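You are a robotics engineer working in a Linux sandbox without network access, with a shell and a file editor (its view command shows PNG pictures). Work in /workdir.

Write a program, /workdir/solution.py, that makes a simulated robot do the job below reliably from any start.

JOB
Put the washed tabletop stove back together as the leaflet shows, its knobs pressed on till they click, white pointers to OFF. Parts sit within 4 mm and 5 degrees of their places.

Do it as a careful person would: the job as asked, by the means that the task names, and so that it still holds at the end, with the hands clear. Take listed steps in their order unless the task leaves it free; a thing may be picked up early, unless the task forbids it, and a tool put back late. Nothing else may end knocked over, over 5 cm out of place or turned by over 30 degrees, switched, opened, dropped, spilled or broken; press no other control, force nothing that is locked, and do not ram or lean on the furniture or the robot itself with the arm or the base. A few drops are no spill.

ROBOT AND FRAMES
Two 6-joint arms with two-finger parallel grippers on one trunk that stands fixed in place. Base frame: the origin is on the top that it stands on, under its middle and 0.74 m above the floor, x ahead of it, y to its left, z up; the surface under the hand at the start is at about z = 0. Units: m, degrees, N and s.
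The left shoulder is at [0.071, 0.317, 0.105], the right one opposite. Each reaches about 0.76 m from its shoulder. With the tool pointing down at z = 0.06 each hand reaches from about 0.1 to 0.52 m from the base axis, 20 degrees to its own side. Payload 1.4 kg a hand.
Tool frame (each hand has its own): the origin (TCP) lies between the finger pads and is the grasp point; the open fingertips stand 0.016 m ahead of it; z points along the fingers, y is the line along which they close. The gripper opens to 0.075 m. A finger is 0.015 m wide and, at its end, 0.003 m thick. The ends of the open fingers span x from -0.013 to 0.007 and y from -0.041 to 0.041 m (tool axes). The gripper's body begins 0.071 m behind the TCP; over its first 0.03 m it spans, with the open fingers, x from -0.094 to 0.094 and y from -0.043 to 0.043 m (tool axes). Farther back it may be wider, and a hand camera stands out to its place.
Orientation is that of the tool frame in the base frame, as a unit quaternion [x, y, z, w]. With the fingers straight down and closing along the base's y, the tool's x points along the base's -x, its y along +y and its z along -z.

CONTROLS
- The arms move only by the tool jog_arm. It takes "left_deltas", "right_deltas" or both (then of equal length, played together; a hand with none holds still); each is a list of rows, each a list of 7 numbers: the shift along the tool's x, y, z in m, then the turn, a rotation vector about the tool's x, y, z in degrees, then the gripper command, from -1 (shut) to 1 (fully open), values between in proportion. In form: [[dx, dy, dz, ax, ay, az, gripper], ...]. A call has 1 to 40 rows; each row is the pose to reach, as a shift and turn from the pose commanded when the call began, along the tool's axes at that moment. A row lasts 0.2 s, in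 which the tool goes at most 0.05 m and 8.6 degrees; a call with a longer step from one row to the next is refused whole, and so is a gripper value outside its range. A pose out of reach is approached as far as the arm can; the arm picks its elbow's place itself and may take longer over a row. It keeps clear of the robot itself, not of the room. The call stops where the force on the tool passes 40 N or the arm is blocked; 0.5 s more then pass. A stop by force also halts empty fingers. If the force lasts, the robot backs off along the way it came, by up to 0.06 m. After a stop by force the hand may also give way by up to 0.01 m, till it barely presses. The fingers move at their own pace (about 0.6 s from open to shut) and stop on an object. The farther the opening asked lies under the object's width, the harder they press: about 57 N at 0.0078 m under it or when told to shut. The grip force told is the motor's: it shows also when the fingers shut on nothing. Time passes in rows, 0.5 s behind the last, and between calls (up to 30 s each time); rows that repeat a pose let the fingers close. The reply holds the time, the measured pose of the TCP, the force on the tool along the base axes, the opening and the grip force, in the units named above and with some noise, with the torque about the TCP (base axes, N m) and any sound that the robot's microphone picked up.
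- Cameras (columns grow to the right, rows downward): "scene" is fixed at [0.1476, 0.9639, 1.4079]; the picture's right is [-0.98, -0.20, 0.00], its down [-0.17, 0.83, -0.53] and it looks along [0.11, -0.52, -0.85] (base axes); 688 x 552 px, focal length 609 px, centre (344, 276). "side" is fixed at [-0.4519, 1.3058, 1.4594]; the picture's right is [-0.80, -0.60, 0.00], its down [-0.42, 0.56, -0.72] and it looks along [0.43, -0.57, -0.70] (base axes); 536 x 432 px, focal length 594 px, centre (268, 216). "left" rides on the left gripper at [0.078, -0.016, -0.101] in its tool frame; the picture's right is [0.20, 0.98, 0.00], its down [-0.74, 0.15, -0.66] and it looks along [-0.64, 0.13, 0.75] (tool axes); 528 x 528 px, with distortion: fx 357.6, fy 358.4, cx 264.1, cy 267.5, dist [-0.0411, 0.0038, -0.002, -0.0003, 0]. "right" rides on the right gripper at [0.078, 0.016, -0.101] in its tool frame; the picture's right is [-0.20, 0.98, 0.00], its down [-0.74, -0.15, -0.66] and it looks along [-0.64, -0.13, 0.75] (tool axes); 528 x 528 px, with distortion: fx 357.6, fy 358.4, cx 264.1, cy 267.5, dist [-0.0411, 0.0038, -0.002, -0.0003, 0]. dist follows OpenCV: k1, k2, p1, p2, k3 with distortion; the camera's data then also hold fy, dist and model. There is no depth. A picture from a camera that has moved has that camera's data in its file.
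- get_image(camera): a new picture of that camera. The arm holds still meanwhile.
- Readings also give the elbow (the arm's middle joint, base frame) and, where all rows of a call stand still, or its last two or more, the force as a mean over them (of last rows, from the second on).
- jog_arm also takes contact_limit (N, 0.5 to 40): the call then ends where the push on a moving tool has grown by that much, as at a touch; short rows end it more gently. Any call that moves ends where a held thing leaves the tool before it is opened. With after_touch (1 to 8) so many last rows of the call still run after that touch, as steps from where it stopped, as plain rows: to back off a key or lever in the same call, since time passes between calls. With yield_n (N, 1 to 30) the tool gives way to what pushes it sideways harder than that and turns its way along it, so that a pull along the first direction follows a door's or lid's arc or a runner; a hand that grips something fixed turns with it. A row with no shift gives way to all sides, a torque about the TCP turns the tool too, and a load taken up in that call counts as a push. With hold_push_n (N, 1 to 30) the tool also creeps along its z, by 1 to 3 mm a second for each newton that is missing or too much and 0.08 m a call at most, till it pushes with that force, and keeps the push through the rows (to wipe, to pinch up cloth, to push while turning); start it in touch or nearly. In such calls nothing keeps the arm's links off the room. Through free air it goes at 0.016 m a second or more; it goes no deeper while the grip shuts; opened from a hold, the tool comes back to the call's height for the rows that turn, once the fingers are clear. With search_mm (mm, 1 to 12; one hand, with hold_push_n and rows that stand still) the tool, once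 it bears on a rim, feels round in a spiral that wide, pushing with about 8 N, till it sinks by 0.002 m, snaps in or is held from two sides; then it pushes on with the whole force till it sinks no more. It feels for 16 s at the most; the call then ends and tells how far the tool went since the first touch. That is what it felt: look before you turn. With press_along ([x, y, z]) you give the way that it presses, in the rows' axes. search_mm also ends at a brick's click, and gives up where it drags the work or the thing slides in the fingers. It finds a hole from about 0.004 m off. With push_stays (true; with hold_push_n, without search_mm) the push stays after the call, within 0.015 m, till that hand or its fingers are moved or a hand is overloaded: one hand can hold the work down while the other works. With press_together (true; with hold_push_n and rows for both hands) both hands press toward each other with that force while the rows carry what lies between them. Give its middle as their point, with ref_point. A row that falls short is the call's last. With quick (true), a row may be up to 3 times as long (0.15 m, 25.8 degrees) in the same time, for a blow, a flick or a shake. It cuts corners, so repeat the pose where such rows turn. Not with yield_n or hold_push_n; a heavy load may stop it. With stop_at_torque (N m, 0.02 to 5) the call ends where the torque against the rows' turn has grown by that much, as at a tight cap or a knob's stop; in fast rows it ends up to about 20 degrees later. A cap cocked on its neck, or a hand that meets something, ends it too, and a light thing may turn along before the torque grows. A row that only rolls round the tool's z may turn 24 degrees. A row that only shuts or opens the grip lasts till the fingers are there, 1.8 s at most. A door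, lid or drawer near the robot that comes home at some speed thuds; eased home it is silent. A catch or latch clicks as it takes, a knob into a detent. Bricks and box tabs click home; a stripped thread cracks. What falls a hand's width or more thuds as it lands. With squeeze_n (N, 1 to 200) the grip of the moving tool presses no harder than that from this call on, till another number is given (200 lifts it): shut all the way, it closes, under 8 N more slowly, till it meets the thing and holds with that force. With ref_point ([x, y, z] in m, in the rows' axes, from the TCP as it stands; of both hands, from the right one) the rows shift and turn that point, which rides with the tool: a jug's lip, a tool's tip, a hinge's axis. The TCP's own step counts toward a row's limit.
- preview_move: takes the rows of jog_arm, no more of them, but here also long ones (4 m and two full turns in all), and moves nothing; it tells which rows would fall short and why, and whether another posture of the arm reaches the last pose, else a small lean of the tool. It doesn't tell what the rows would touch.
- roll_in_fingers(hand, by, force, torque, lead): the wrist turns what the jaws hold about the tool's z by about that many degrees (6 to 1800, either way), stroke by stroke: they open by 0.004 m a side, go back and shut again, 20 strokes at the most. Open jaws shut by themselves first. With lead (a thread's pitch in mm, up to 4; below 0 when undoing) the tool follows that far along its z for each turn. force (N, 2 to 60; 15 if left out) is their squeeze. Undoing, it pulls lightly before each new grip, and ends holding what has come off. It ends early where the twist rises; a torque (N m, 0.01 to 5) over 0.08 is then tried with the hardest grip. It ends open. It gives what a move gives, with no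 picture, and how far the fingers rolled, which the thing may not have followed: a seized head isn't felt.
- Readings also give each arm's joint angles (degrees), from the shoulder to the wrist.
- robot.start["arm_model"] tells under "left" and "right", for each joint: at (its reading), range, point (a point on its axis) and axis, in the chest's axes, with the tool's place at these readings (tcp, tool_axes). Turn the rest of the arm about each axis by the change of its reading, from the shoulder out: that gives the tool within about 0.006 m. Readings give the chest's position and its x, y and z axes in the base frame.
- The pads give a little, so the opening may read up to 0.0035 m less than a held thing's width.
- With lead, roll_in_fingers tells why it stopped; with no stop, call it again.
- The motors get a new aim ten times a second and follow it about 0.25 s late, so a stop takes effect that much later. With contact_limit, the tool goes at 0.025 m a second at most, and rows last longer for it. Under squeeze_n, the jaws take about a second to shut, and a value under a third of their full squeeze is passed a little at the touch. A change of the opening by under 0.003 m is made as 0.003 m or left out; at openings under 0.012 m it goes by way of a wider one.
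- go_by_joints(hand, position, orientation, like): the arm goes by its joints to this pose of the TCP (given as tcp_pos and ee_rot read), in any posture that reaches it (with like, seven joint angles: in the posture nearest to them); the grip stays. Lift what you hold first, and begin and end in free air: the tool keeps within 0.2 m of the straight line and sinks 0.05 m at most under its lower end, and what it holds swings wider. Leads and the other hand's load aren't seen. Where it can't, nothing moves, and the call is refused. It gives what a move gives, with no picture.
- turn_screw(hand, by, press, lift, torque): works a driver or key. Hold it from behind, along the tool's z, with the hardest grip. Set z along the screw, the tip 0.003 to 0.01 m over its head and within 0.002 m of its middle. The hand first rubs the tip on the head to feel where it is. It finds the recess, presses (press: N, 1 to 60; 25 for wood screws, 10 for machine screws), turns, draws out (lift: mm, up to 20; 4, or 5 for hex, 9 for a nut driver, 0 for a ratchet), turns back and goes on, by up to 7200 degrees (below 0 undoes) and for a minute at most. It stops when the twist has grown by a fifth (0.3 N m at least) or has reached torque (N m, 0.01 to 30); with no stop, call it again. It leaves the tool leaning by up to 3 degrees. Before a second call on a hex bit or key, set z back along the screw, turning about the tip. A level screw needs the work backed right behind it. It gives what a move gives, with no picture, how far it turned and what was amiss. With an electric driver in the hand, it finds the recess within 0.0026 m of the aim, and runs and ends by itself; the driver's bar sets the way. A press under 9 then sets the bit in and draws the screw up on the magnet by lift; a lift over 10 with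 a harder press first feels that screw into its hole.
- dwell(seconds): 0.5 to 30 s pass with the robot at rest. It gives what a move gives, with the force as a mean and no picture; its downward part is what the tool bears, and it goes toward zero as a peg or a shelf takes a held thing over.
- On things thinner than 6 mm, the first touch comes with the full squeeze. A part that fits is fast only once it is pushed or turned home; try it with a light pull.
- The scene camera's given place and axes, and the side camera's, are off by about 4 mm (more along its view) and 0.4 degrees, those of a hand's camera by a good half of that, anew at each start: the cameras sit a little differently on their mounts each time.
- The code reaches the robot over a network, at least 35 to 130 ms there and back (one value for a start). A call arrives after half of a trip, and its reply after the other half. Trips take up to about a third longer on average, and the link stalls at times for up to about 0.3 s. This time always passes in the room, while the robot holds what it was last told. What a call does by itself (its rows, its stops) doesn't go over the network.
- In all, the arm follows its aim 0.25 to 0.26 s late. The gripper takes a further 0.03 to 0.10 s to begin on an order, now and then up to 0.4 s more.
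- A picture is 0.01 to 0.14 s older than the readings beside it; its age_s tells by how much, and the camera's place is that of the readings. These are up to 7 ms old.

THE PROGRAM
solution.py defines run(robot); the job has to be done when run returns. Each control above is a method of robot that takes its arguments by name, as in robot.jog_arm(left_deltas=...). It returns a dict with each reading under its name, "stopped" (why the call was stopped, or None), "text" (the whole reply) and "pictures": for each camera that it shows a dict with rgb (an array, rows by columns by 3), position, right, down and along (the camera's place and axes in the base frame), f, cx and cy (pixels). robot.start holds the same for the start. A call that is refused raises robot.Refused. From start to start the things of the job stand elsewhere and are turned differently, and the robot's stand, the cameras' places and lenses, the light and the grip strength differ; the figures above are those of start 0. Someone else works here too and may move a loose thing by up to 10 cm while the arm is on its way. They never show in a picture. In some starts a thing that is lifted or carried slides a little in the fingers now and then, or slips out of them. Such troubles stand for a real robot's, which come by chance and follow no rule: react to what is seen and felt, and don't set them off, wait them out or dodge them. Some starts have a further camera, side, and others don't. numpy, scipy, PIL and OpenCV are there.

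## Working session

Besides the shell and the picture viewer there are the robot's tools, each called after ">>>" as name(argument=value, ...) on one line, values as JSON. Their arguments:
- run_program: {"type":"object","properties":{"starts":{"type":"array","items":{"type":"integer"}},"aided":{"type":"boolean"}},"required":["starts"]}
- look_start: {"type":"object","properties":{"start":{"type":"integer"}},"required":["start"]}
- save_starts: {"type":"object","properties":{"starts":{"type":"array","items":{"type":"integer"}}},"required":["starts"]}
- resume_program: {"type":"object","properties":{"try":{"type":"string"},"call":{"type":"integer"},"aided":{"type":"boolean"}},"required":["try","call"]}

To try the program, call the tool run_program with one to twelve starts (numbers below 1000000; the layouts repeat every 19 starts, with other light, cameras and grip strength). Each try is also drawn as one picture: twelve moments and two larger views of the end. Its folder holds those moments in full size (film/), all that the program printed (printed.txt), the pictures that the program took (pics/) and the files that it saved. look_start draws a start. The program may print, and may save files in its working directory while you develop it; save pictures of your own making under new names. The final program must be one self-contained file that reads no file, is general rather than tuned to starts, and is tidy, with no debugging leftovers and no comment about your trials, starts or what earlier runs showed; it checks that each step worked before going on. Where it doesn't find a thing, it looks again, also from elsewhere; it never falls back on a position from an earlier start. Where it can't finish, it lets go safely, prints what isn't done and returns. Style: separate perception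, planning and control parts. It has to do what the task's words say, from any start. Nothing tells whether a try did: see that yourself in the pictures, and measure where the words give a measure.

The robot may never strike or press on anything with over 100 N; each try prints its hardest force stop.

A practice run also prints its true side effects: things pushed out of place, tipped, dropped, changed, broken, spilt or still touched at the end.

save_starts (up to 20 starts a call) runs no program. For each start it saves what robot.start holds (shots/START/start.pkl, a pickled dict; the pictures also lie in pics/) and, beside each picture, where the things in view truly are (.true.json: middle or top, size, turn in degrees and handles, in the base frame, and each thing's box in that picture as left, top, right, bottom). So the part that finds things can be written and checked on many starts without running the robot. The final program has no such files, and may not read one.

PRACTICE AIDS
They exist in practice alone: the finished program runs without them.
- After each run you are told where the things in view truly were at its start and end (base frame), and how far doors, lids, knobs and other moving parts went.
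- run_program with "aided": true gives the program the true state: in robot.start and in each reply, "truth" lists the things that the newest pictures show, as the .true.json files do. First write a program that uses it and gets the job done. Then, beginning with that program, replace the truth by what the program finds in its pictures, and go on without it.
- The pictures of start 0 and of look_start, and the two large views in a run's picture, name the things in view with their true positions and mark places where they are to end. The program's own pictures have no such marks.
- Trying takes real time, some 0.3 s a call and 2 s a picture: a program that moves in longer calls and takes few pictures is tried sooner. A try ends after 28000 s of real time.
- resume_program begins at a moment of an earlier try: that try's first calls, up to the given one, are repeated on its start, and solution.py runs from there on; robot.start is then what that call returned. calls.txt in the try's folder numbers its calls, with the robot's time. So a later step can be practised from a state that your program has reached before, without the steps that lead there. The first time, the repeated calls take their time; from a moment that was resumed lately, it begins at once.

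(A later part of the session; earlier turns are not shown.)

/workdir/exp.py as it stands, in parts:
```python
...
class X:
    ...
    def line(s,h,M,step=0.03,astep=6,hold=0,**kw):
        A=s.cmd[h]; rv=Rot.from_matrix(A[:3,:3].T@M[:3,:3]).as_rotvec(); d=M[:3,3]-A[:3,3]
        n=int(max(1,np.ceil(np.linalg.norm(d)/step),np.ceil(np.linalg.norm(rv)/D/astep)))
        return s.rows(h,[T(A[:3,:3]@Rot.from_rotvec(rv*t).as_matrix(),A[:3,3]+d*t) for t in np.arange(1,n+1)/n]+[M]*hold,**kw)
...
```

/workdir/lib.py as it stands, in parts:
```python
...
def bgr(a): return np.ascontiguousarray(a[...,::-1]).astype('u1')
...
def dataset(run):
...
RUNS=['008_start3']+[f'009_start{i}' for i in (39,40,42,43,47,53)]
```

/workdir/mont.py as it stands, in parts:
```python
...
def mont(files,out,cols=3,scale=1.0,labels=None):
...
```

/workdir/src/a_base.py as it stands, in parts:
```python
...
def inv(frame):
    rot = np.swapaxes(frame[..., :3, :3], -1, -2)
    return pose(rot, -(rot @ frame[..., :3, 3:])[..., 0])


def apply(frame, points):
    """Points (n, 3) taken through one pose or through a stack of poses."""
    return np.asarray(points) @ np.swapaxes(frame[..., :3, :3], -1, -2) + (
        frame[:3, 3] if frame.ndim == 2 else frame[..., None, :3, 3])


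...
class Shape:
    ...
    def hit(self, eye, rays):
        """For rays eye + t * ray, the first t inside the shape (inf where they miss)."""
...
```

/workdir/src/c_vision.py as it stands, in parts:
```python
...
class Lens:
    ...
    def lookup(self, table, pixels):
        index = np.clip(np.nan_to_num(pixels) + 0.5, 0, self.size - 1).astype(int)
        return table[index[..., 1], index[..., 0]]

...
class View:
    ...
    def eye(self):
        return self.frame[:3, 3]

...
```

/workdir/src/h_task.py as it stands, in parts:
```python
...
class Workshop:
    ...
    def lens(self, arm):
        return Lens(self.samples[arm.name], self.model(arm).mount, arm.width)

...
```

```bash
cd /workdir && cat src/c_vision.py
```

```text
# ======================================================================
# Perception
# ======================================================================
def camera_pose(picture):
    u, _, vt = np.linalg.svd(np.array([picture["right"], picture["down"], picture["along"]]).T)
    return pose(u @ vt, picture["position"])


class Lens:
    """A camera's projection, and the pixels that the hand which carries it leaves free."""

    def __init__(self, picture, mount=None, opening=FULL_OPENING):
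        self.size = np.array(picture["rgb"].shape[1::-1])
        self.focal = np.array([picture["f"], picture.get("fy", picture["f"])], float)
        self.centre = np.array([picture["cx"], picture["cy"]], float)
        self.bend = np.array(picture.get("dist", np.zeros(5)), float)
        free = np.ones(self.size[::-1], np.uint8)
        if mount is not None:
            housing = [[x, y, -0.062] for x in (-0.1, 0.008) for y in (-0.07, 0.07)]
            for corners in (finger_points(opening, 1), finger_points(opening, -1), housing):
                pixels = self.pixels(apply(inv(mount), corners)).astype(np.int32)
                cv2.fillConvexPoly(free, cv2.convexHull(pixels), 0)
            free = cv2.erode(free, cv2.getStructuringElement(cv2.MORPH_ELLIPSE, (11, 11)))
        self.room = cv2.distanceTransform(np.pad(free, 1), cv2.DIST_L2, 3)[1:-1, 1:-1]
        self.room[[0, -1], :] = self.room[:, [0, -1]] = 0

    def pixels(self, local):
        flat = np.clip(local[..., :2] / np.maximum(local[..., 2:], 1e-3), -2, 2)
        x, y = flat[..., 0], flat[..., 1]
        r = x * x + y * y
        k1, k2, p1, p2, k3 = self.bend
        gain = 1 + r * (k1 + r * (k2 + r * k3))
        return np.stack([x * gain + 2 * p1 * x * y + p2 * (r + 2 * x * x),
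                         y * gain + p1 * (r + 2 * y * y) + 2 * p2 * x * y], -1) * self.focal + self.centre

    def lookup(self, table, pixels):
        index = np.clip(np.nan_to_num(pixels) + 0.5, 0, self.size - 1).astype(int)
        return table[index[..., 1], index[..., 0]]

    def shows(self, local, margin=3):
        return (self.lookup(self.room, self.pixels(local)) > margin) & (local[..., 2] > 0.03)


class View:
    """A picture with the pose it was taken from."""

    def __init__(self, picture, lens, frame):
        self.rgb = np.ascontiguousarray(picture["rgb"]).astype(np.float32)
        self.lens, self.frame = lens, frame

    @property
    def eye(self):
        return self.frame[:3, 3]

    def local(self, points):
        return (points - self.eye) @ self.frame[:3, :3]

    def project(self, points):
        return self.lens.pixels(self.local(points))

    def shows(self, points, margin=3):
        return self.lens.shows(self.local(points), margin)

    def sample(self, image, pixels):
        pixels = pixels.astype(np.float32)
        return cv2.remap(image, pixels[..., 0], pixels[..., 1], cv2.INTER_LINEAR,
                         borderMode=cv2.BORDER_REPLICATE)

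    def slopes(self, points, normals):
        """How many pixels along its normal a point's image moves per metre that it shifts."""
        local = self.local(points)
        sideways = normals * self.lens.focal
        depthwise = -(sideways * local[:, :2]).sum(1) / local[:, 2]
        return np.c_[sideways, depthwise] / local[:, 2:] @ self.frame[:3, :3].T

    def normals(self, points, tangents):
        along = unit(self.project(points + 1e-4 * tangents) - self.project(points))
        return np.c_[along[:, 1], -along[:, 0]]

    def unhidden(self, points, bodies):
        """Which points none of the bodies (shape, pose) covers."""
        clear = np.ones(len(points), bool)
        rays = points - self.eye
        for shape, frame in bodies:
            near = norm(np.cross(unit(rays), frame[:3, 3] - self.eye)) < shape.reach
            if near.any():
                first = shape.hit(apply(inv(frame), self.eye), rays[near] @ frame[:3, :3])
                clear[near] &= first > 1 - 0.0015 / norm(rays[near])
        return clear


def visible_edges(view, shape, frame, step, others=()):
    """World points and image normals of those edges of a shape which the view can show."""
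    eye = apply(inv(frame), view.eye)
    points, tangents = shape.edges(eye, step)
    keep = view.shows(apply(frame, points))
    points, tangents = points[keep], tangents[keep]
    rays = points - eye
    aside = unit(np.cross(rays, tangents)) * 0.0004
    depth = shape.hit(eye, np.vstack([rays, rays + aside, rays - aside])).reshape(3, -1)
    slack = 1 - 0.0013 / norm(rays)
    keep = (depth[0] > slack) & (np.maximum(depth[1], depth[2]) > slack)
    points, tangents = apply(frame, points[keep]), tangents[keep] @ frame[:3, :3].T
    keep = view.unhidden(points, others)
    return points[keep], view.normals(points[keep], tangents[keep])


def profiles(view, points, normals, reach):
    """Colours along each point's normal, in half-pixel steps."""
    steps = np.arange(-reach, reach + 0.1, 0.5)
    pixels = view.project(points)[:, None] + normals[:, None] * steps[:, None]
    return view.sample(view.rgb, pixels), steps


def best_peak(response, steps, width):
    """Offset and height of each row's best local maximum, favouring those near the middle."""
    inner = response[:, 1:-1]
    peaks = inner * (inner >= response[:, 2:]) * (inner > response[:, :-2])
    index = (np.sqrt(np.maximum(peaks, 0)) * np.exp(-0.25 * (steps[1:-1] / width) ** 2)).argmax(1)
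    rows = np.arange(len(index))
    a, b, c = (response[rows, index + k] for k in range(3))
    return steps[index + 1] + 0.25 * np.clip((a - c) / (a - 2 * b + c - 1e-6), -1, 1), peaks[rows, index]


def match_edges(view, points, normals, width):
    """Rows of (point, slope, offset in pixels, weight) for the image edges near model edges."""
    if not len(points):
        return np.zeros((0, 8))
    colours, steps = profiles(view, points, normals, np.ceil(2 * width) + 2)
    change = colours[:, 2:] - colours[:, :-2]
    grey = change.mean(2)
    response = np.sqrt(grey ** 2 + 4 * change.var(2))
    offsets, heights = best_peak(response, steps[1:-1], width)
    return np.c_[points, view.slopes(points, normals), offsets, np.clip((heights - 2) / 6, 0, 1)]


def adjust(measure, expected, pivot, spread, widths, start=None):
    """Fit a pose to what measure(pose, width) finds, by robust Gauss-Newton steps.

    The pose may differ from the expected one by a shift and turn of the given spread in the
    pivot's frame. Returns the pose and the information that the measurements hold on those six.
    """
    prior = np.diag(1 / np.asarray(spread) ** 2)
    twist = np.zeros(6) if start is None else to_vector(inv(pivot) @ start @ inv(expected) @ pivot)
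    for width in widths:
        moved = pivot @ from_vector(twist)
        found = measure(moved @ inv(pivot) @ expected, width)
        slopes, offsets = found[:, 3:6], found[:, 6]
        rows = np.c_[slopes @ pivot[:3, :3], np.cross(found[:, :3] - moved[:3, 3], slopes) @ pivot[:3, :3]]
        step, scale = np.zeros(6), 1.5 * width
        for _ in range(5):
            weights = found[:, 7] / (1 + ((offsets - rows @ step) / scale) ** 2) / (1.5 * width) ** 2
            information = rows.T @ (rows * weights[:, None])
            step = np.linalg.solve(information + prior, rows.T @ (weights * offsets) - prior @ twist)
            scale = max(0.5 * width, 0.6 * scale)
        twist = twist + step
    return pivot @ from_vector(twist) @ inv(pivot) @ expected, information


# ----------------------------------------------------------------------
# The stove
# ----------------------------------------------------------------------
@functools.lru_cache(None)
def word_template(word, cell):
    fine = cell / MM / 8
    half = np.array([int((0.015 if word == "OFF" else 0.012) / cell), int(0.007 / cell)])
    image = np.zeros((2 * half[::-1] + 1) * 8, np.uint8)
    for stroke in WORDS[word][1]:
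        line = np.round((np.array(stroke) / fine + (2 * half + 1) * 4 - 0.5) * 16).astype(np.int32)
        cv2.polylines(image, [line], False, 255, round(1.65 / fine), cv2.LINE_8, 4)
    image = cv2.resize(image.astype(np.float32), None, fx=0.125, fy=0.125, interpolation=cv2.INTER_AREA)
    return cv2.GaussianBlur(-image, (0, 0), 0.0005 / cell)


def word_likeness(view, stove, word, place, cells, cell):
    """Correlation with a word for shifts of up to so many cells, rows to -x and columns to -y."""
    template = word_template(word, cell)
    rows, columns = (np.arange(-n - cells, n + cells + 1) for n in np.array(template.shape) // 2)
    y, x = np.meshgrid(place[1] - columns * cell, place[0] - rows * cell)
    pixels = view.project(apply(stove, np.stack([x, y, 0 * x], -1)))
    patch = view.sample(view.rgb, pixels).mean(2)
    grain = np.random.default_rng(0).normal(0, 2, patch.shape).astype(np.float32)
    likeness = cv2.matchTemplate(patch + grain, template, cv2.TM_CCOEFF_NORMED)
    middle = pixels[template.shape[0] // 2:, template.shape[1] // 2:][:len(likeness), :len(likeness)]
    return likeness * (view.lens.lookup(view.lens.room, middle) > 8)


def match_words(view, stove, width, others):
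    """Two measurement rows for each word that is found near its expected place."""
    places = apply(stove, [place for _, place in LETTERING])
    cell = 0.001 if width > 3 else 0.0005
    cells = int(np.ceil(0.0022 * width / cell))
    found = [np.zeros((0, 8))]
    usable = view.unhidden(places, others) & view.shows(places, 0)
    for (word, place), point, use in zip(LETTERING, places, usable):
        if not use:
            continue
        likeness = word_likeness(view, stove, word, place, cells, cell)
        i, j = np.unravel_index(likeness.argmax(), likeness.shape)
        if likeness[i, j] < 0.68 or min(i, j) == 0 or max(i, j) == 2 * cells:
            continue
        a, b, c = np.array([likeness[i - 1:i + 2, j], likeness[i, j - 1:j + 2]]).T
        away = (np.array([i, j]) + 0.5 * (a - c) / (a - 2 * b + c - 1e-9) - cells) * cell
        offset = view.project(point - stove[:3, :2] @ away) - view.project(point)
        twice = np.array([point, point])
        found.append(np.c_[twice, view.slopes(twice, np.eye(2)), offset, [12, 12]])
    return np.vstack(found)


def match_plate_rim(view, stove, width, others):
    """Measurement rows for the line where the white plate meets the green casing."""
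    corners = np.array([[1, 1, 0], [-1, 1, 0], [-1, -1, 0], [1, -1, 0], [1, 1, 0]])
    corners = corners * [PLATE_DEPTH / 2, PLATE_WIDTH / 2, 0]
    share = np.linspace(0.03, 0.97, 45)[:, None]
    points = apply(stove, np.vstack([a + share * (b - a) for a, b in zip(corners, corners[1:])]))
    tangents = np.repeat(unit(np.diff(corners, axis=0)), len(share), 0) @ stove[:3, :3].T
    keep = view.shows(points, 6) & view.unhidden(points, others)
    if not keep.any():
        return np.zeros((0, 8))
    points, outwards = points[keep], -view.normals(points[keep], tangents[keep])
    colours, steps = profiles(view, points, outwards, np.ceil(2 * width) + 5)
    inside, outside = np.log(colours[:, 2:-14] + 3), np.log(colours[:, 10:-6] + 3)
    greener = (outside - inside) @ [-1, 1, 0]
    drop = (colours[:, 6:-10] - colours[:, 10:-6])[..., 0]
    plausible = (np.ptp(inside, axis=2) < 0.45) * np.clip(0.5 + 4 * greener, 0, 1)
    rough, heights = best_peak(drop * plausible, steps[8:-8], 2 * width)
    near = abs(steps[8:-8] - rough[:, None]) < 1.6
    offsets, _ = best_peak(np.where(near, drop, 0), steps[8:-8], 100)
    return np.c_[points, view.slopes(points, outwards), offsets, heights > 15]


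def search_stove(view, stove, reach):
    """The stove's pose shifted to where most of its words match."""
    cells, votes = int(reach / 0.001), 0
    for word, place in LETTERING:
        likeness = np.clip(word_likeness(view, stove, word, place, cells, 0.001) - 0.5, 0, 1)
        votes = votes + cv2.GaussianBlur(cv2.dilate(likeness, np.ones((13, 13))), (0, 0), 3)
    i, j = np.unravel_index(votes.argmax(), votes.shape)
    return stove @ shift((cells - i) * 0.001, (cells - j) * 0.001)


def sight_stove(view, stove, doubt, others=()):
    """The stove's pose as a view shows it, the information on it, and the count of words seen.

    doubt is how far, in metres, the camera may be from where it is believed to be.
    """
    def measure(frame, width):
        carry = frame @ inv(stove)
        fittings = [(shape, frame @ place) for shape, place in FITTINGS]
        covers = [(shape, carry @ place) for shape, place in others] + fittings
        found = [match_words(view, frame, width, covers), match_plate_rim(view, frame, width, covers)]
        counts.append(len(found[0]) // 2)
        for shape, place in fittings if width < 2.5 else ():
            if view.shows(place[:3, 3], 0):
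                edges = visible_edges(view, shape, place, 0.003, covers)
                found.append(match_edges(view, *edges, width) * ([1] * 7 + [0.4]))
        return np.vstack(found)

    counts = []
    start = search_stove(view, stove, 3 * doubt) if doubt > 0.004 else stove
    widths = (8, 7, 4, 2, 1.2, 1) if doubt > 0.004 else (4, 2, 1.2, 1) if doubt > 0.0015 else (2, 1.2, 1)
    frame, information = adjust(measure, stove, view.frame, [doubt] * 3 + [4 * doubt] * 3, widths, start)
    return frame, information, counts[-1]


def guess_stove(view):
    """Rough pose of the stove in a wide view: a pale rectangle in a green frame."""
    cell, best = 0.003, (-np.inf, None)
    x, y = np.meshgrid(np.arange(-0.1, 0.75, cell), np.arange(-0.7, 0.7, cell), indexing="ij")
    points = np.stack([x, y, 0 * x + PLATE_HEIGHT], -1)
    colours = np.log(view.sample(view.rgb, view.project(points)) + 8)
    pale = colours[..., 1:].mean(2)
    green = np.clip(colours[..., 1] - np.maximum(colours[..., 0], colours[..., 2] - 0.1), 0, 0.25)
    u, v = np.meshgrid(np.arange(-60, 61) * cell, np.arange(-95, 96) * cell, indexing="ij")
    for yaw in np.arange(-24, 25, 2) * DEG:
        depth, across = u * np.cos(yaw) + v * np.sin(yaw), v * np.cos(yaw) - u * np.sin(yaw)
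        beyond = np.maximum(abs(depth) - PLATE_DEPTH / 2, abs(across) - PLATE_WIDTH / 2)
        inner, outer = (-0.03 < beyond) & (beyond < 0), (0 < beyond) & (beyond < 0.018)
        contrast = (inner / inner.sum() - outer / outer.sum()).astype(np.float32)
        score = cv2.filter2D(pale, -1, contrast) - 5 * cv2.filter2D(green, -1, contrast)
        index = np.unravel_index(score.argmax(), score.shape)
        if score[index] > best[0]:
            best = score[index], pose(rot_z(yaw), points[index])
    return best[1]


class Calibration:
    """Both arms' errors and the stove's pose, fitted to all sightings of the stove so far."""
    WORKING_POSES = pose(tool_rotation(0, np.array([0, 0.4])), [[0.25, 0, -0.03], [0.45, 0, 0]])

    def __init__(self, mounts, stove):
        self.arms = {name: ArmModel(SIDE[name], mount) for name, mount in mounts.items()}
        self.stove = self.guess = stove
        self.sightings = {name: [] for name in mounts}

    def add(self, name, q, read_camera, stove_in_camera, information):
        play = np.diag([0.0003 ** 2] * 3 + [(0.09 * DEG) ** 2] * 3)
        scatter = np.linalg.inv(information + np.diag([1e2] * 3 + [10] * 3)) + play
        weight = np.linalg.cholesky(np.linalg.inv(scatter)).T
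        self.sightings[name].append((q, read_camera, stove_in_camera, weight))
        self.solve()

    def misfit(self, name, errors, move):
        """Weighted residuals of one arm: six for each sighting, then its prior knowledge."""
        side = SIDE[name]
        model = ArmModel(side, self.arms[name].nominal_mount, errors)
        working = shift(*arm_base(side)) @ self.WORKING_POSES
        tip_error = model.tool(inverse(side, working))[:, :3, 3] - working[:, :3, 3] + 0.004 * UP
        prior = np.r_[(errors - ArmModel.USUAL) / ArmModel.SPREAD, tip_error.ravel() / 0.007]
        if not self.sightings[name]:
            return np.zeros((0, 6)), prior
        q, read_camera, seen, weight = map(np.array, zip(*self.sightings[name]))
        gap = to_vector(inv(model.camera(q, read_camera)) @ self.moved(move) @ inv(seen))
        return (weight @ gap[..., None])[..., 0], prior

    def moved(self, move):
        return self.guess @ pose(rot_z(move[2]), (move[0], move[1], 0))

    def solve(self):
        count = len(ArmModel.USUAL)
        state = np.concatenate([model.errors for model in self.arms.values()]
                               + [to_vector(inv(self.guess) @ self.stove)[[0, 1, 5]]])
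        for _ in range(3):
            normal = np.diag([0.0] * 2 * count + [1 / 0.03 ** 2] * 2 + [1 / 0.15 ** 2])
            gradient = normal @ state
            for k, name in enumerate(self.arms):
                own = np.r_[k * count + np.arange(count), -3, -2, -1]
                trials = state[own] + 1e-6 * np.eye(len(own) + 1, len(own), -1)
                results = [self.misfit(name, trial[:-3], trial[-3:]) for trial in trials]
                trust = 1 / np.sqrt(1 + (results[0][0] ** 2).sum(1, keepdims=True) / 25)
                residuals = np.array([np.r_[(gaps * trust).ravel(), prior] for gaps, prior in results])
                slopes = (residuals[1:] - residuals[0]) / 1e-6
                normal[np.ix_(own, own)] += slopes @ slopes.T
                gradient[own] += slopes @ residuals[0]
            state = state - np.linalg.solve(normal, gradient)
        self.stove = self.moved(state[-3:])
        for k, (name, model) in enumerate(self.arms.items()):
            self.arms[name] = ArmModel(model.side, model.nominal_mount, state[k * count:][:count])
```

```bash
cd /workdir && cat src/e_motion.py src/g_control.py src/h_task.py; cat build.sh dev.py tail1.py lib.py
```

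```text
# ======================================================================
# Planning
# ======================================================================
@functools.lru_cache(None)
def hand_spheres(side, opening):
    """Centres in the tool frame and radii that cover fingers, housing and camera."""
    fingers = np.vstack([finger_points(opening, sign, 5) for sign in (1, -1)])
    housing = [[x, y, -0.088] for x in np.linspace(-0.08, -0.008, 4) for y in (-0.03, 0, 0.03)]
    camera = [[x, y - 0.016 * side, z] for y in (-0.014, 0.014)
              for x, z in ((0.087, -0.09), (0.104, -0.111), (0.067, -0.108), (0.04, -0.115))]
    radii = np.r_[np.clip(-0.12 * fingers[:, 2], 0, None), [0.02] * len(housing), [0.005] * len(camera)]
    return np.vstack([fingers, housing, camera]), radii


def link_spheres(side, q):
    """Centres and radii that cover the arm from the elbow to the back of the hand."""
    tool, points, axes = chain(side, q)
    elbow, pitch, swivel = (points[..., k, :] for k in (2, 3, 4))
    links = [(elbow, pitch, 6), (swivel - 0.07 * axes[..., 4, :], swivel, 2),
             (swivel, tool[..., :3, 3] + tool[..., :3, :3] @ [-0.044, 0, -0.11], 2)]
    centres = [a + (b - a) * k / n for a, b, n in links for k in range(n + 1)]
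    return np.stack(centres, -2), np.full(len(centres), 0.042)


def outline(kind):
    return kind.shape.edges(np.array([1.0, 0, 0]), 0.012)[0]


class Space:
    """The room that one arm has: floor, fixed and loose bodies, and the other arm."""

    def __init__(self, model, bodies, other_arm, floor=BOARD_HEIGHT):
        self.model, self.bodies, self.other_arm, self.floor = model, bodies, other_arm, floor

    def gaps(self, points, radii=0.0, far=0.05):
        """Distance of each sphere from the nearest body, up to far."""
        gaps = np.minimum(points[..., 2] - self.floor, far + radii)
        for shape, frame in self.bodies:
            near = norm(points - frame[:3, 3]) < shape.reach + far + radii
            if near.any():
                gaps[near] = np.minimum(gaps[near], shape.distance(apply(inv(frame), points[near])))
        return gaps - radii

    def clearance(self, q, opening, load=None):
        """Least distance of arm, hand and load (points in the tool frame) for each posture."""
        q = np.atleast_2d(q)
        tool = self.model.tool(q)
        points, radii = hand_spheres(self.model.side, round(opening, 3))
        if load is not None:
            points, radii = np.vstack([points, load]), np.r_[radii, np.zeros(len(load))]
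        links, link_radii = link_spheres(self.model.side, q)
        points, radii = np.concatenate([apply(tool, points), links], 1), np.r_[radii, link_radii]
        coarse = np.concatenate([points[:, ::12], links], 1)
        apart = norm(coarse[:, :, None] - self.other_arm).min((1, 2)) - 0.1
        return np.minimum(self.gaps(points, radii).min(1), apart)

    def route(self, start, goal, opening, load=None):
        """Postures from start to goal: straight in the joints, arched over what is in the way."""
        share = np.linspace(0, 1, 33)[:, None]
        share = share - 0.7 * np.sin(2 * np.pi * share) / (2 * np.pi)
        ends = self.clearance([start, goal], opening, load)
        wanted = np.minimum(0.025, np.minimum(ends[0] + 0.25 * share[:, 0], ends[1] + 0.25 * (1 - share[:, 0])))
        best = -np.inf, None
        for arch, dwell in ((0, 0), (6, 0), (6, 0.2), (12, 0), (12, 0.2), (20, 0), (20, 0.25), (32, 0.25),
                            (45, 0.3)):
            across = np.clip((share - dwell) / (1 - 2 * dwell), 0, 1)
            path = start + (goal - start) * across
            rise = arch * DEG * np.sin(np.pi / 2 * np.clip(np.minimum(share, 1 - share)[:, 0] / 0.3, 0, 1))
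            path[:, 1] -= rise
            path[:, 3] += np.clip(JOINT_HIGH[3] - 2 * DEG - path[:, 3], 0, rise)
            if joint_room(path[1:-1]).min() < -DEG:
                continue
            spare = (self.clearance(path, opening, load) - wanted).min()
            if spare > best[0] + 0.001:
                best = spare, path
            if spare > -0.002:
                break
        return best[1] if best[1] is not None else start + (goal - start) * share


def parking(space):
    """A folded posture, turned as far away from the other arm as there is room for."""
    q = np.array([[heading * space.model.side, -22, 104, 80, 0, 0] for heading in range(75, 0, -10)]) * DEG
    return q[np.argmax(np.minimum(space.clearance(q, FULL_OPENING), 0.04))]


def viewpoints(model, target, distances):
    """Postures from which the hand's camera has the target in the free part of its picture."""
    heading = np.arctan2(*(target - arm_base(model.side))[1::-1])
    yaw, lean, distance = (grid.ravel() for grid in np.meshgrid(
        heading + np.arange(-90, 91, 18) * DEG, np.arange(-30, 51, 8) * DEG, distances))
    rot = tool_rotation(yaw, lean)
    ray = rot @ model.mount[:3, :3] @ unit(np.array([0, -0.42, 1]))
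    q = model.joints(pose(rot, target - ray * distance[:, None] - rot @ model.mount[:3, 3]))
    return q[joint_room(q) > 3 * DEG]


def overviews(model):
    """Postures that hold the camera high over the arm's whole working area."""
    heading, reach, height, lean, turn = (grid.ravel() for grid in np.meshgrid(
        np.arange(-100, 101, 12.5) * DEG, [0.16, 0.24, 0.32, 0.4, 0.48], [0.13, 0.19, 0.25],
        np.arange(-20, 41, 10) * DEG, np.array([-70, 0, 70]) * DEG))
    place = np.c_[reach * np.cos(heading), reach * np.sin(heading), height] + arm_base(model.side) * [1, 1, 0]
    q = model.joints(pose(tool_rotation(heading + turn, lean), place))
    return q[joint_room(q) > 3 * DEG]


def coverage(model, lens, q, points, margin, farthest):
    """For each posture, which points its picture would show well enough."""
    camera = model.tool(q) @ model.mount
    rays = points - camera[:, None, :3, 3]
    steep = -unit(rays)[..., 2] > np.cos(60 * DEG)
    return lens.shows(apply(inv(camera), points), margin) & steep & (norm(rays) < farthest)


def first_clear(space, q, costs, opening, least=0.02):
    """The cheapest of the postures that keeps its distance from everything, or None."""
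    order = np.argsort(costs)[:np.isfinite(costs).sum()]
    for k in range(0, len(order), 20):
        batch = order[k:k + 20]
        clear = space.clearance(q[batch], opening) > least
        if clear.any():
            return q[batch[clear.argmax()]]
    return None


# ======================================================================
# Control
# ======================================================================
class Setback(Exception):
    """A step didn't work; the caller may look again and repeat it."""


def read_pose(reply, name):
    return pose(Rotation.from_quat(reply[name + "_ee_rot"]).as_matrix(), reply[name + "_tcp_pos"])


def posture_of(reply, name):
    side = SIDE[name]
    j = np.array(reply[name + "_joint angles"]) * DEG
    rough = np.array([-side * j[0], j[1], j[3], j[4], -side * (j[5] - np.pi / 2), -side * j[6]])
    fine = inverse(side, read_pose(reply, name))
    return fine if abs(fine - rough).max() < 0.4 * DEG else rough


class Arm:
    """One arm's readings and commands, in the joint angles that its motors read."""

    def __init__(self, robot, name):
        self.robot, self.name, self.side = robot, name, SIDE[name]
        self.read(robot.start)
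        self.aim = forward(self.side, self.q)
        self.aim_known = False
        self.opening = FULL_OPENING

    def read(self, reply):
        self.reply = reply
        self.q = posture_of(reply, self.name)
        self.width = reply[self.name + "_gripper_width"]

    def play(self, poses, **options):
        """Send poses as rows of one call; returns why it was stopped, or None."""
        steps = to_vector(inv(self.aim) @ np.asarray(poses)) * ([1] * 3 + [1 / DEG] * 3)
        rows = np.c_[steps, np.full(len(steps), 2 * self.opening / FULL_OPENING - 1)]
        self.read(self.robot.jog_arm(**{self.name + "_deltas": rows.tolist()}, **options))
        self.aim = poses[-1]
        if self.reply["stopped"] or "hold_push_n" in options:
            self.aim, self.aim_known = forward(self.side, self.q), False
        return self.reply["stopped"]

    def run(self, postures, **options):
        """Go through postures, a row each, with rows added where a step would be too long."""
        poses = [self.aim]
        for target in forward(self.side, np.clip(postures, JOINT_LOW - DEG, JOINT_HIGH + DEG)):
            origin, step = poses[-1], to_vector(inv(poses[-1]) @ target)
            count = int(max(norm(step[:3]) / 0.046, norm(step[3:]) / (8 * DEG))) + 1
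            poses += [origin @ from_vector(step * (k + 1) / count) for k in range(count)]
        for k in range(1, len(poses), 40):
            stopped = self.play(poses[k:k + 40], **options)
            if stopped:
                return stopped
        return None

    def travel(self, path, speed=1.0):
        """Follow a path of postures, starting and ending gently."""
        places = forward(self.side, path)
        steps = to_vector(inv(places[:-1]) @ places[1:])
        length = np.r_[0, np.cumsum(np.maximum.reduce([
            norm(steps[:, :3]) / 0.04, norm(steps[:, 3:]) / (7 * DEG),
            abs(np.diff(path, axis=0)).max(1) / (8 * DEG)]) + 1e-6)]
        count = int(length[-1] / speed) + 4
        pace = np.minimum(np.minimum(np.arange(1, count + 1), np.arange(count, 0, -1)), 4)
        marks = np.cumsum(pace) / pace.sum() * length[-1]
        rows = np.stack([np.interp(marks, length, column) for column in path.T], 1)
        if self.run(np.vstack([rows, rows[-1:]])):
            raise Setback("the %s arm was stopped on its way" % self.name)

    def grip(self, opening, **options):
        self.opening = float(np.clip(opening, 0, FULL_OPENING))
        self.play([self.aim] * 5, **options)

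    def rezero(self):
        """In free air, make the commanded pose known again after a stop or a push."""
        here = forward(self.side, self.q)
        try:
            self.read(self.robot.go_by_joints(
                hand=self.name, position=here[:3, 3].tolist(),
                orientation=Rotation.from_matrix(here[:3, :3]).as_quat().tolist(),
                like=list(self.reply[self.name + "_joint angles"])))
        except self.robot.Refused:
            return
        self.aim, self.aim_known = here, True


# ======================================================================
# Task
# ======================================================================
class Workshop:
    """The robot together with what it knows of the table."""

    def __init__(self, robot):
        self.robot = robot
        self.arms = {name: Arm(robot, name) for name in SIDE}
        self.samples = robot.start["pictures"]
        mounts = {name: inv(read_pose(robot.start, name)) @ camera_pose(self.samples[name]) for name in SIDE}
        self.calibration = Calibration(mounts, guess_stove(self.fixed_view(self.samples["scene"])))
        self.things = []
        self.floor = 0.095

    @property
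    def stove(self):
        return self.calibration.stove

    @staticmethod
    def fixed_view(picture):
        return View(picture, Lens(picture), camera_pose(picture))

    def model(self, arm):
        return self.calibration.arms[arm.name]

    def other(self, arm):
        return self.arms["left" if arm.name == "right" else "right"]

    def lens(self, arm):
        return Lens(self.samples[arm.name], self.model(arm).mount, arm.width)

    def bodies(self, without=None):
        fixed = [(shape, self.stove @ place) for shape, place in [(CASING, np.eye(4)), LEAFLET] + FITTINGS]
        fixed += [POLE, (BOUNDS, shift(*self.stove[:3, 3]))]
        return fixed + [(thing.kind.shape, thing.frame) for thing in self.things if thing is not without]

    def space(self, arm, without=None):
        side, q = -arm.side, self.other(arm).q
        hand = apply(forward(side, q), hand_spheres(side, FULL_OPENING)[0][::12])
        other = np.vstack([hand, link_spheres(side, q)[0], arm_base(side)])
        return Space(self.model(arm), self.bodies(without), other, self.floor)

    def move(self, arm, goal, load=None, without=None):
        """Take an arm through free air to a posture, the other arm out of its way first."""
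        other = self.other(arm)
        if abs(other.q - parked(other.side)).max() > 5 * DEG:
            self.drive(other, parked(other.side))
        self.drive(arm, goal, load, without)

    def drive(self, arm, goal, load=None, without=None):
        if not arm.aim_known:
            arm.rezero()
        path = self.space(arm, without).route(arm.q, goal, arm.width, load)
        arm.travel(path, 1.0 if load is None else 0.6)

    def picture(self, arm, doubt=None, covers=None):
        """A view from the hand's camera; with a doubt, it also sights the stove and calibrates."""
        picture = self.robot.get_image(camera=arm.name)["pictures"][arm.name]
        read_camera = camera_pose(picture)
        view = View(picture, self.lens(arm), self.model(arm).camera(arm.q, read_camera))
        view.words = 0
        if doubt:
            covers = [(thing.kind.shape, thing.frame) for thing in self.things] if covers is None else covers
            seen, information, view.words = sight_stove(view, self.stove, doubt, covers)
            if view.words >= 3:
                stove_in_camera = inv(view.frame) @ seen
                self.calibration.add(arm.name, arm.q, read_camera, stove_in_camera, information)
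                view.frame = self.stove @ inv(stove_in_camera)
        return view

    def calibrate(self, arm, count=8):
        """Look at the stove's lettering from postures as unlike each other as can be."""
        used = []
        for _ in range(2 * count):
            sightings = len(self.calibration.sightings[arm.name])
            if sightings >= count:
                break
            model, words = self.model(arm), apply(self.stove, [place for _, place in LETTERING])
            targets = apply(self.stove, [[STEM_X + 0.02, k * BURNER_PITCH / 2, 0] for k in range(-2, 3)])
            q = np.vstack([viewpoints(model, target, [0.2, 0.25, 0.3]) for target in targets])
            seen = coverage(model, self.lens(arm), q, words, 25, 0.4).sum(1)
            weights = [1, 1, 1, 1, 1, 0.4]
            novelty = np.min([norm((q - old) * weights) for old in used], 0) if used else 0.2 * seen
            posture = first_clear(self.space(arm), q, np.where(seen >= 5, -novelty - 0.03 * seen, np.inf),
                                  arm.width)
            if posture is None:
                break
            used.append(posture)
            self.move(arm, posture)
            self.picture(arm, 0.02 if sightings < 2 else 0.005 if sightings < 5 else 0.002)
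        return len(self.calibration.sightings[arm.name]) >= 3

    def table_points(self, arm):
        x, y = (grid.ravel() for grid in np.meshgrid(np.arange(0.03, 0.7, 0.03), np.arange(-0.9, 0.9, 0.03)))
        points = np.c_[x, y, 0 * x + BOARD_HEIGHT]
        reach = norm((points - arm_base(arm.side))[:, :2])
        beside = apply(inv(self.stove), points)[:, 1] * arm.side > 0.25
        return points[beside & (reach > 0.11) & (reach < 0.69)]

    def sweep(self, arm, points, most):
        """Views that between them show the points, each adding as many as it can."""
        q = overviews(self.model(arm))
        shown = coverage(self.model(arm), self.lens(arm), q, points, 30, 0.5)
        worth = np.ones(len(points))
        for _ in range(most):
            gain = shown @ worth
            posture = first_clear(self.space(arm), q, np.where(gain > 0, -gain, np.inf), arm.width)
            if posture is None:
                return
            worth[shown[norm(q - posture).argmin()]] *= 0.1
            self.move(arm, posture)
            yield self.picture(arm)
#!/bin/bash
# build.sh [tail files]: solution.py from src, with optional dev tails
cd /workdir; cat src/[a-z]_*.py "$@" > solution.py; python3 -m py_compile solution.py && wc -l solution.py


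# ---------------------------------------------------------------- dev logging
import pickle as _pk, time as _tm, sys as _sys, traceback as _tb
class _Log:
    def __init__(s, r):
        s.r = r; s.start = r.start; s.Refused = r.Refused; s.f = open('log.pk', 'wb'); s.n = 0; s.truth = r.start.get('truth'); s.put('start', {}, r.start); s.clock = 0
    def put(s, name, kw, rep):
        d = dict(rep); d['pictures'] = {k: {**p, 'rgb': cv2.imencode('.png', p['rgb'])[1]} for k, p in rep.get('pictures', {}).items()}
        _pk.dump((name, kw, d), s.f); s.f.flush()
    def note(s, name, **kw): _pk.dump(('note', name, kw), s.f); s.f.flush()
    def __getattr__(s, name):
        def call(**kw):
            try: rep = getattr(s.r, name)(**kw)
            except s.r.Refused as e: print('REFUSED', name, str(e)[:200]); _pk.dump(('refused', kw, str(e)), s.f); raise
            s.n += 1; s.put(name, kw, rep); s.truth = rep.get('truth', s.truth); s.clock = rep.get('clock', s.clock)
            if rep.get('stopped'): print('  STOP', s.n, rep['stopped'])
            return rep
        return call
def run(robot):
    robot=_Log(robot); w=Workshop(robot); t0=_tm.process_time()
    try:
        for a in sorted(w.arms.values(),key=lambda a:abs(forward(a.side,a.q)[1,3])): w.drive(a,parked(a.side))
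        for a in w.arms.values(): print(a.name,w.calibrate(a),len(w.calibration.sightings[a.name]),end=' ')
        robot.note('cal',stove=w.stove,errors={h:m.errors for h,m in w.calibration.arms.items()},mounts={h:m.nominal_mount for h,m in w.calibration.arms.items()})
        for a in list(w.arms.values())[::-1]:
            for v in w.sweep(a,w.table_points(a),7): robot.note('view',frame=v.frame,arm=a.name,width=a.width,tag='sweep')
            ts=[t for t in robot.truth if 'tabletop' not in t['name'] and (t['centre'][1]-w.stove[1,3])*a.side>0]
            for t in ts:
                c=np.array(t['centre']); m=w.model(a); q=viewpoints(m,c,[0.17,0.2,0.24,0.28]); ray=c-(m.tool(q)@m.mount)[:,:3,3]
                p=first_clear(w.space(a),q,norm(ray)*4+abs(np.arccos(-unit(ray)[:,2])-0.45)+0.2*abs(q[:,5]),a.width,0.005)
                if p is not None: w.move(a,p); v=w.picture(a); robot.note('view',frame=v.frame,arm=a.name,width=a.width,tag='close')
    except Exception: _tb.print_exc(file=_sys.stdout)
    print('cpu',round(_tm.process_time()-t0),'calls',robot.n,'clock',robot.clock)
import glob,sys,os,pickle,json,time
for _f in sorted(glob.glob('/workdir/src/[a-z]_*.py')): exec(compile(open(_f).read(),_f,'exec'))
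from mont import mont
np.set_printoptions(precision=2,suppress=True,linewidth=180)
def bgr(a): return np.ascontiguousarray(a[...,::-1]).astype('u1')
def overlay(v,items,ctr=None,half=70,z=3,gam=0.75,col=(0,255,0),step=0.002):
    if ctr is None: x0=y0=0; size=tuple(int(k*z) for k in v.lens.size)
    else: x0,y0=(np.round(v.project(np.array(ctr)))-half).astype(int); size=(int(2*half*z),)*2
    A=np.array([[z,0,-(x0-0.5)*z-0.5],[0,z,-(y0-0.5)*z-0.5]],float)
    im=cv2.warpAffine(bgr((v.rgb/255.)**gam*255),A,size,flags=cv2.INTER_CUBIC)
    for it in items:
        P,_=visible_edges(v,it[0],it[1],step)
        for p in v.project(P)@A[:,:2].T+A[:,2]: cv2.circle(im,tuple(np.round(p).astype(int)),1 if z>1.5 else 0,it[2] if len(it)>2 else col,-1)
    return im
def read_pose(d,h): return pose(Rotation.from_quat(d[h+'_ee_rot']).as_matrix(),d[h+'_tcp_pos'])
def oldlog(run):
    L=pickle.load(open(f'/workdir/runs/{run}/log.pkl','rb')); out=[]
    mounts={h:inv(read_pose(L[0],h))@camera_pose(L[0]['pics'][h]) for h in SIDE}
    for d in L:
        if 'left_tcp_pos' in d: last=d
        if d['kind']=='pic' and d['cam'] in SIDE:
            h=d['cam']; out.append((h,inverse(SIDE[h],read_pose(last,h)),d['pics'][h],last[h+'_gripper_width']))
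    return L[0],mounts,out
def readlog(run):
    out=[]
    with open(glob.glob(f'/workdir/runs/{run}*')[0]+'/log.pk','rb') as f:
        while True:
            try: out.append(pickle.load(f))
            except Exception: return out
def decode(p): return {**p,'rgb':cv2.imdecode(p['rgb'],1)}
def truth_things(ts):
    out=[]
    for t in ts:
        for k in KINDS:
            if k.name in t['name']:
                yaw=(t['yaw']+(90 if k in(KNOB,GUARD) else 0))*DEG; th=Thing(k,pose(rot_z(yaw),np.array(t['centre'])-UP*k.height/2)); th.tilt=t['tilt']; out.append(th)
    return out
def shot(i):
    s=pickle.load(open(f'/workdir/shots/{i}/start.pkl','rb')); ts={}
    for f in glob.glob(f'/workdir/shots/{i}/pics/*.true.json'):
        for t in json.load(open(f))['things']: ts[t['name'],tuple(t['centre'])]=t
    return s,list(ts.values())
def true_stove(ts):
    t=[t for t in ts if 'tabletop stove' in t['name']][0]; return pose(rot_z((t['yaw']+90)*DEG),[*t['centre'][:2],PLATE_HEIGHT])@shift(-0.007)
def dataset(run):
    L=readlog(run); cal=[e[2] for e in L if e[0]=='note' and e[1]=='cal'][0]; V=[]; ts={}
    for e in L:
        if e[0]=='get_image' or e[0]=='start':
            for t in e[2].get('truth',[]): ts[t['name'],tuple(t['centre'])]=t
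        if e[0]=='get_image': last=e[2]
        if e[0]=='note' and e[1]=='view':
            n=e[2]; h=n['arm']; p=decode(last['pictures'][h]); m=ArmModel(SIDE[h],cal['mounts'][h],cal['errors'][h])
            v=View(p,Lens(p,m.mount,n['width']),n['frame']); v.tag=n['tag']; v.arm=h; V.append(v)
    ts=list(ts.values()); fix=cal['stove']@inv(true_stove(ts)); th=truth_things(ts)
    for t in th: t.frame=shift(*(cal['stove']-true_stove(ts))[:3,3])@t.frame
    return cal,V,th
RUNS=['008_start3']+[f'009_start{i}' for i in (39,40,42,43,47,53)]
```

```bash
cd /workdir && export OMP_NUM_THREADS=1 && cat mont.py && cat > t.py <<'E'
from lib import *
cal,V,th=dataset('009_start39')
ims=[bgr(v.rgb) for v in V if v.tag=='close'][:16]
print(len(V),[(t.kind.name,t.frame[:3,3].round(3),t.tilt) for t in th])
cv2.imwrite('v/a.png',cv2.resize(np.vstack([np.hstack(ims[i*4:i*4+4]) for i in range(len(ims)//4)]),None,fx=0.75,fy=0.75,interpolation=cv2.INTER_AREA))
E
python3 t.py
```

```text
import sys,cv2,numpy as np
def mont(files,out,cols=3,scale=1.0,labels=None):
    ims=[cv2.imread(f) if isinstance(f,str) else f for f in files]
    ims=[cv2.resize(i,None,fx=scale,fy=scale,interpolation=cv2.INTER_CUBIC if scale>1 else cv2.INTER_AREA) for i in ims]
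    h=max(i.shape[0] for i in ims);w=max(i.shape[1] for i in ims)
    rows=(len(ims)+cols-1)//cols
    M=np.zeros((rows*h,cols*w,3),np.uint8)
    for k,i in enumerate(ims):
        r,c=divmod(k,cols); M[r*h:r*h+i.shape[0],c*w:c*w+i.shape[1]]=i
        l=labels[k] if labels else (files[k].split('/')[-1][:-4] if isinstance(files[k],str) else str(k))
        cv2.putText(M,l,(c*w+4,r*h+14),0,0.45,(0,255,255),1)
    cv2.imwrite(out,M)
if __name__=='__main__':
    mont(sys.argv[4:],sys.argv[1],int(sys.argv[2]),float(sys.argv[3]))
29 [('drip bowl', array([ 0.48, -0.4 ,  0.01]), 0), ('large flame ring', array([0.46, 0.33, 0.01]), 0), ('large flame cover', array([ 0.36, -0.37,  0.01]), 0), ('pot support', array([0.34, 0.5 , 0.01]), 0), ('drip bowl', array([ 0.53, -0.61,  0.01]), 11), ('small flame ring', array([0.56, 0.37, 0.01]), 0), ('small flame cover', array([ 0.32, -0.47,  0.01]), 0), ('pot support', array([0.34, 0.36, 0.01]), 0), ('drip bowl', array([ 0.23, -0.58,  0.01]), 0), ('medium flame ring', array([0.55, 0.26, 0.01]), 23), ('medium flame cover', array([ 0.27, -0.35,  0.01]), 0), ('pot support', array([0.53, 0.54, 0.01]), 0), ('wind guard', array([ 0.4 , -0.29,  0.01]), 2), ('knob', array([0.16, 0.4 , 0.  ]), 0), ('knob', array([0.18, 0.47, 0.01]), 27)]
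```

View /workdir/v/a.png

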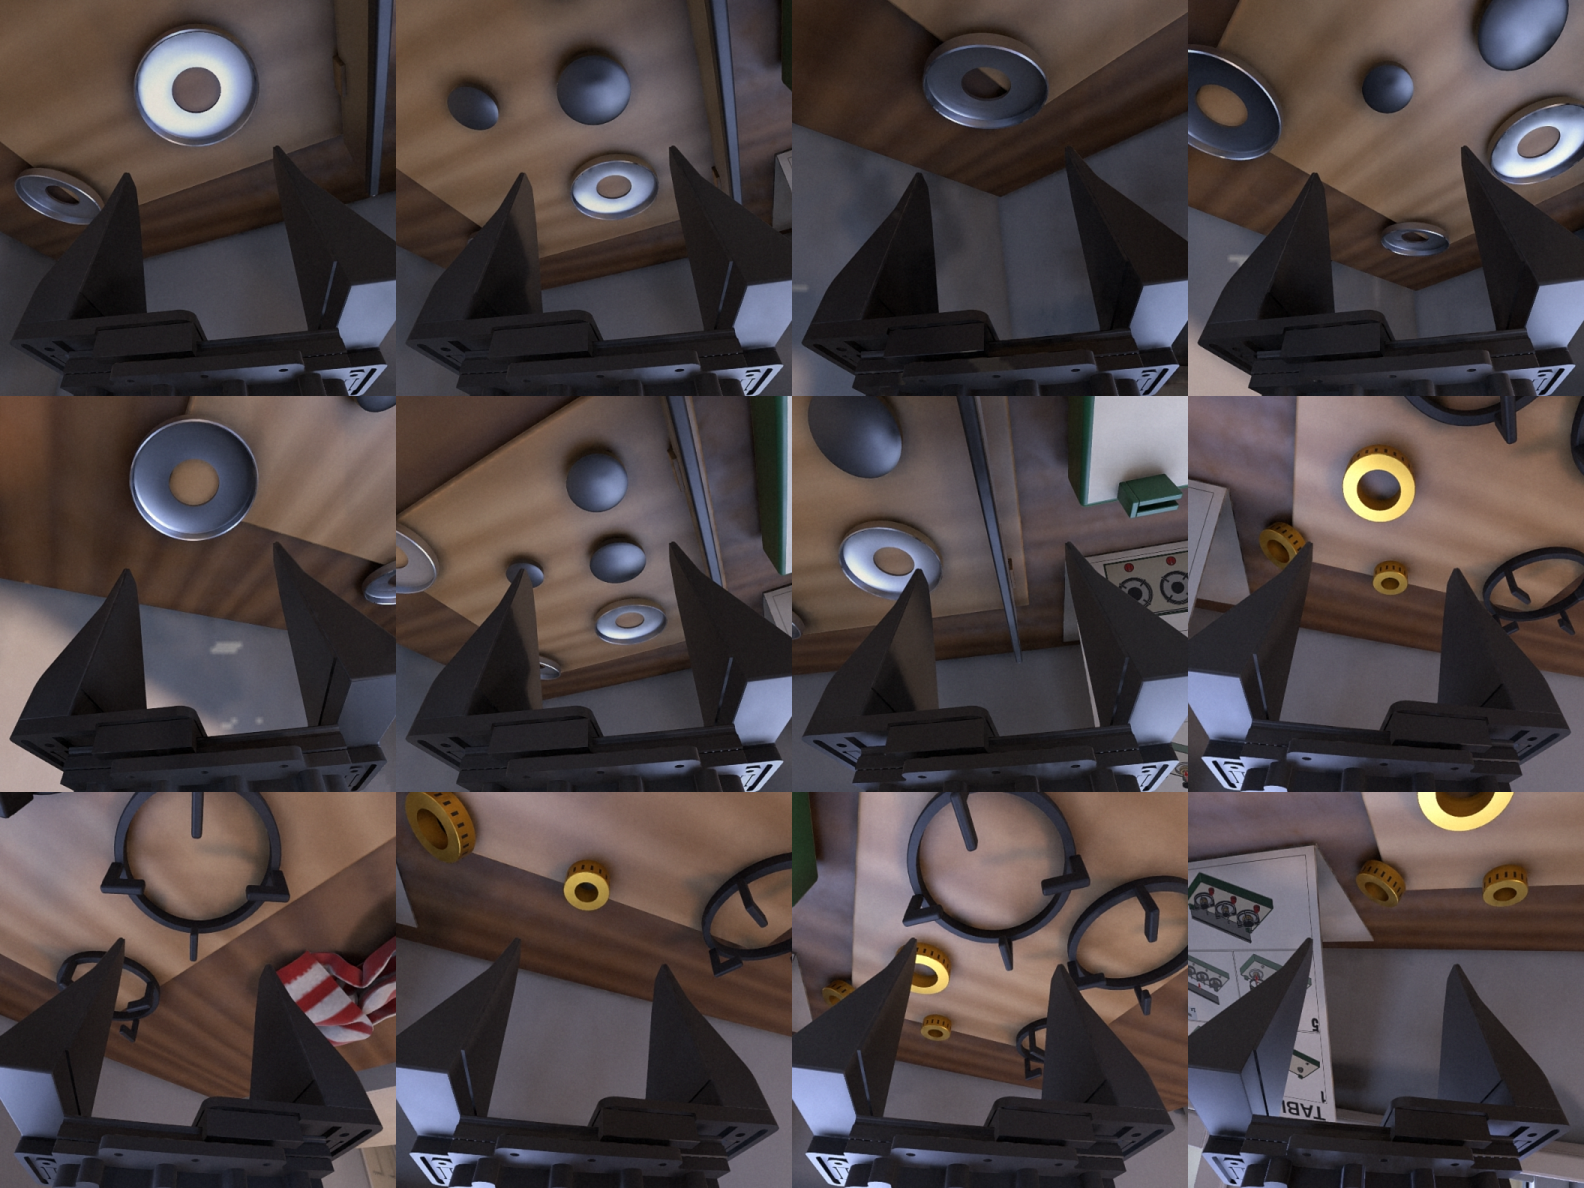

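View /workdir/start0/pics/000_scene.png

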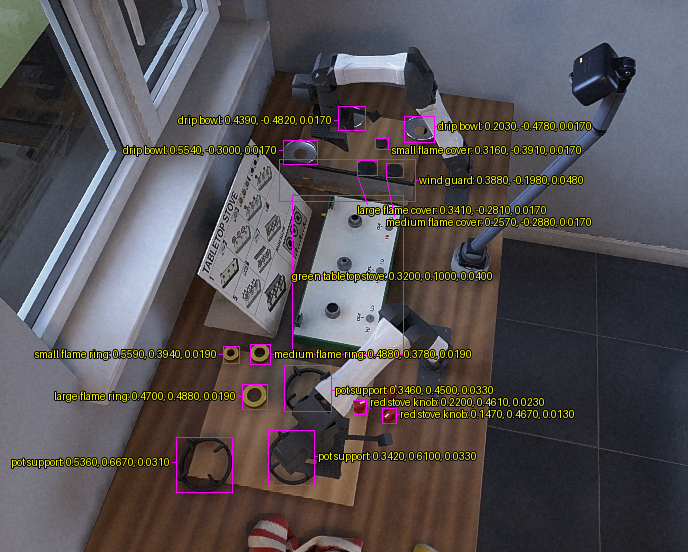

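```bash
cd /workdir && export OMP_NUM_THREADS=1 && cat > t.py <<'E'
from lib import *
import collections
ims=[]
for run in RUNS:
    cal,V,th=dataset(run); S=collections.defaultdict(list)
    for v in V:
        X,Y=np.meshgrid(np.arange(0,528,3),np.arange(0,528,3)); px=np.c_[X.ravel(),Y.ravel()].astype(float)
        flat=cv2.undistortPoints(px[:,None],np.array([[v.lens.focal[0],0,v.lens.centre[0]],[0,v.lens.focal[1],v.lens.centre[1]],[0,0,1]]),v.lens.bend)[:,0]
        rays=np.c_[flat,np.ones(len(flat))]@v.frame[:3,:3].T
        ok=v.lens.lookup(v.lens.room,px)>5
        col=np.log(cv2.GaussianBlur(v.rgb,(0,0),1)[Y.ravel(),X.ravel()]+6)
        anyp=np.zeros(len(px),bool)
        for t in th:
            m=np.isfinite(t.kind.shape.hit(apply(inv(t.frame),v.eye),rays@t.frame[:3,:3])); anyp|=m
            m=cv2.erode(m.reshape(X.shape).astype('u1'),np.ones((3,3))).ravel()>0
            if t.tilt<3: S[t.kind.family].append(col[m&ok])
        P=v.eye+rays*((0.01-v.eye[2])/np.minimum(rays[:,2],-1e-3))[:,None]; L=apply(inv(cal['stove']),P)
        anyp=cv2.dilate(anyp.reshape(X.shape).astype('u1'),np.ones((7,7))).ravel()>0
        S['wood'].append(col[ok&~anyp&(abs(L[:,1])>0.3)&(abs(L[:,1])<0.58)&(L[:,0]<0.28)&(L[:,0]>-0.2)][::10])
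    im=np.full((400,400,3),255,'u1')
    cols={'wood':(40,120,180),'bowl':(255,0,0),'cover':(0,160,0),'support':(0,0,0),'ring':(0,220,255),'knob':(0,0,255),'guard':(255,0,255)}
    for k,c in cols.items():
        if not S[k]: continue
        a=np.vstack(S[k]); a=a[np.random.permutation(len(a))[:2500]]
        u,w=a[:,0]-a[:,1],a[:,1]-a[:,2]
        x=np.clip((u+0.5)*160,0,399).astype(int); y=np.clip(399-(w+0.75)*160,0,399).astype(int); im[y,x]=c
    for g in (0,0.5,1): cv2.line(im,(int((g+.5)*160),0),(int((g+.5)*160),399),(200,200,200)); cv2.line(im,(0,int(399-(g+.75)*160)),(399,int(399-(g+.75)*160)),(200,200,200))
    ims.append(im)
mont(ims,'v/a.png',4,1.0,RUNS)
E
python3 t.py
```

```text
(no output)
```

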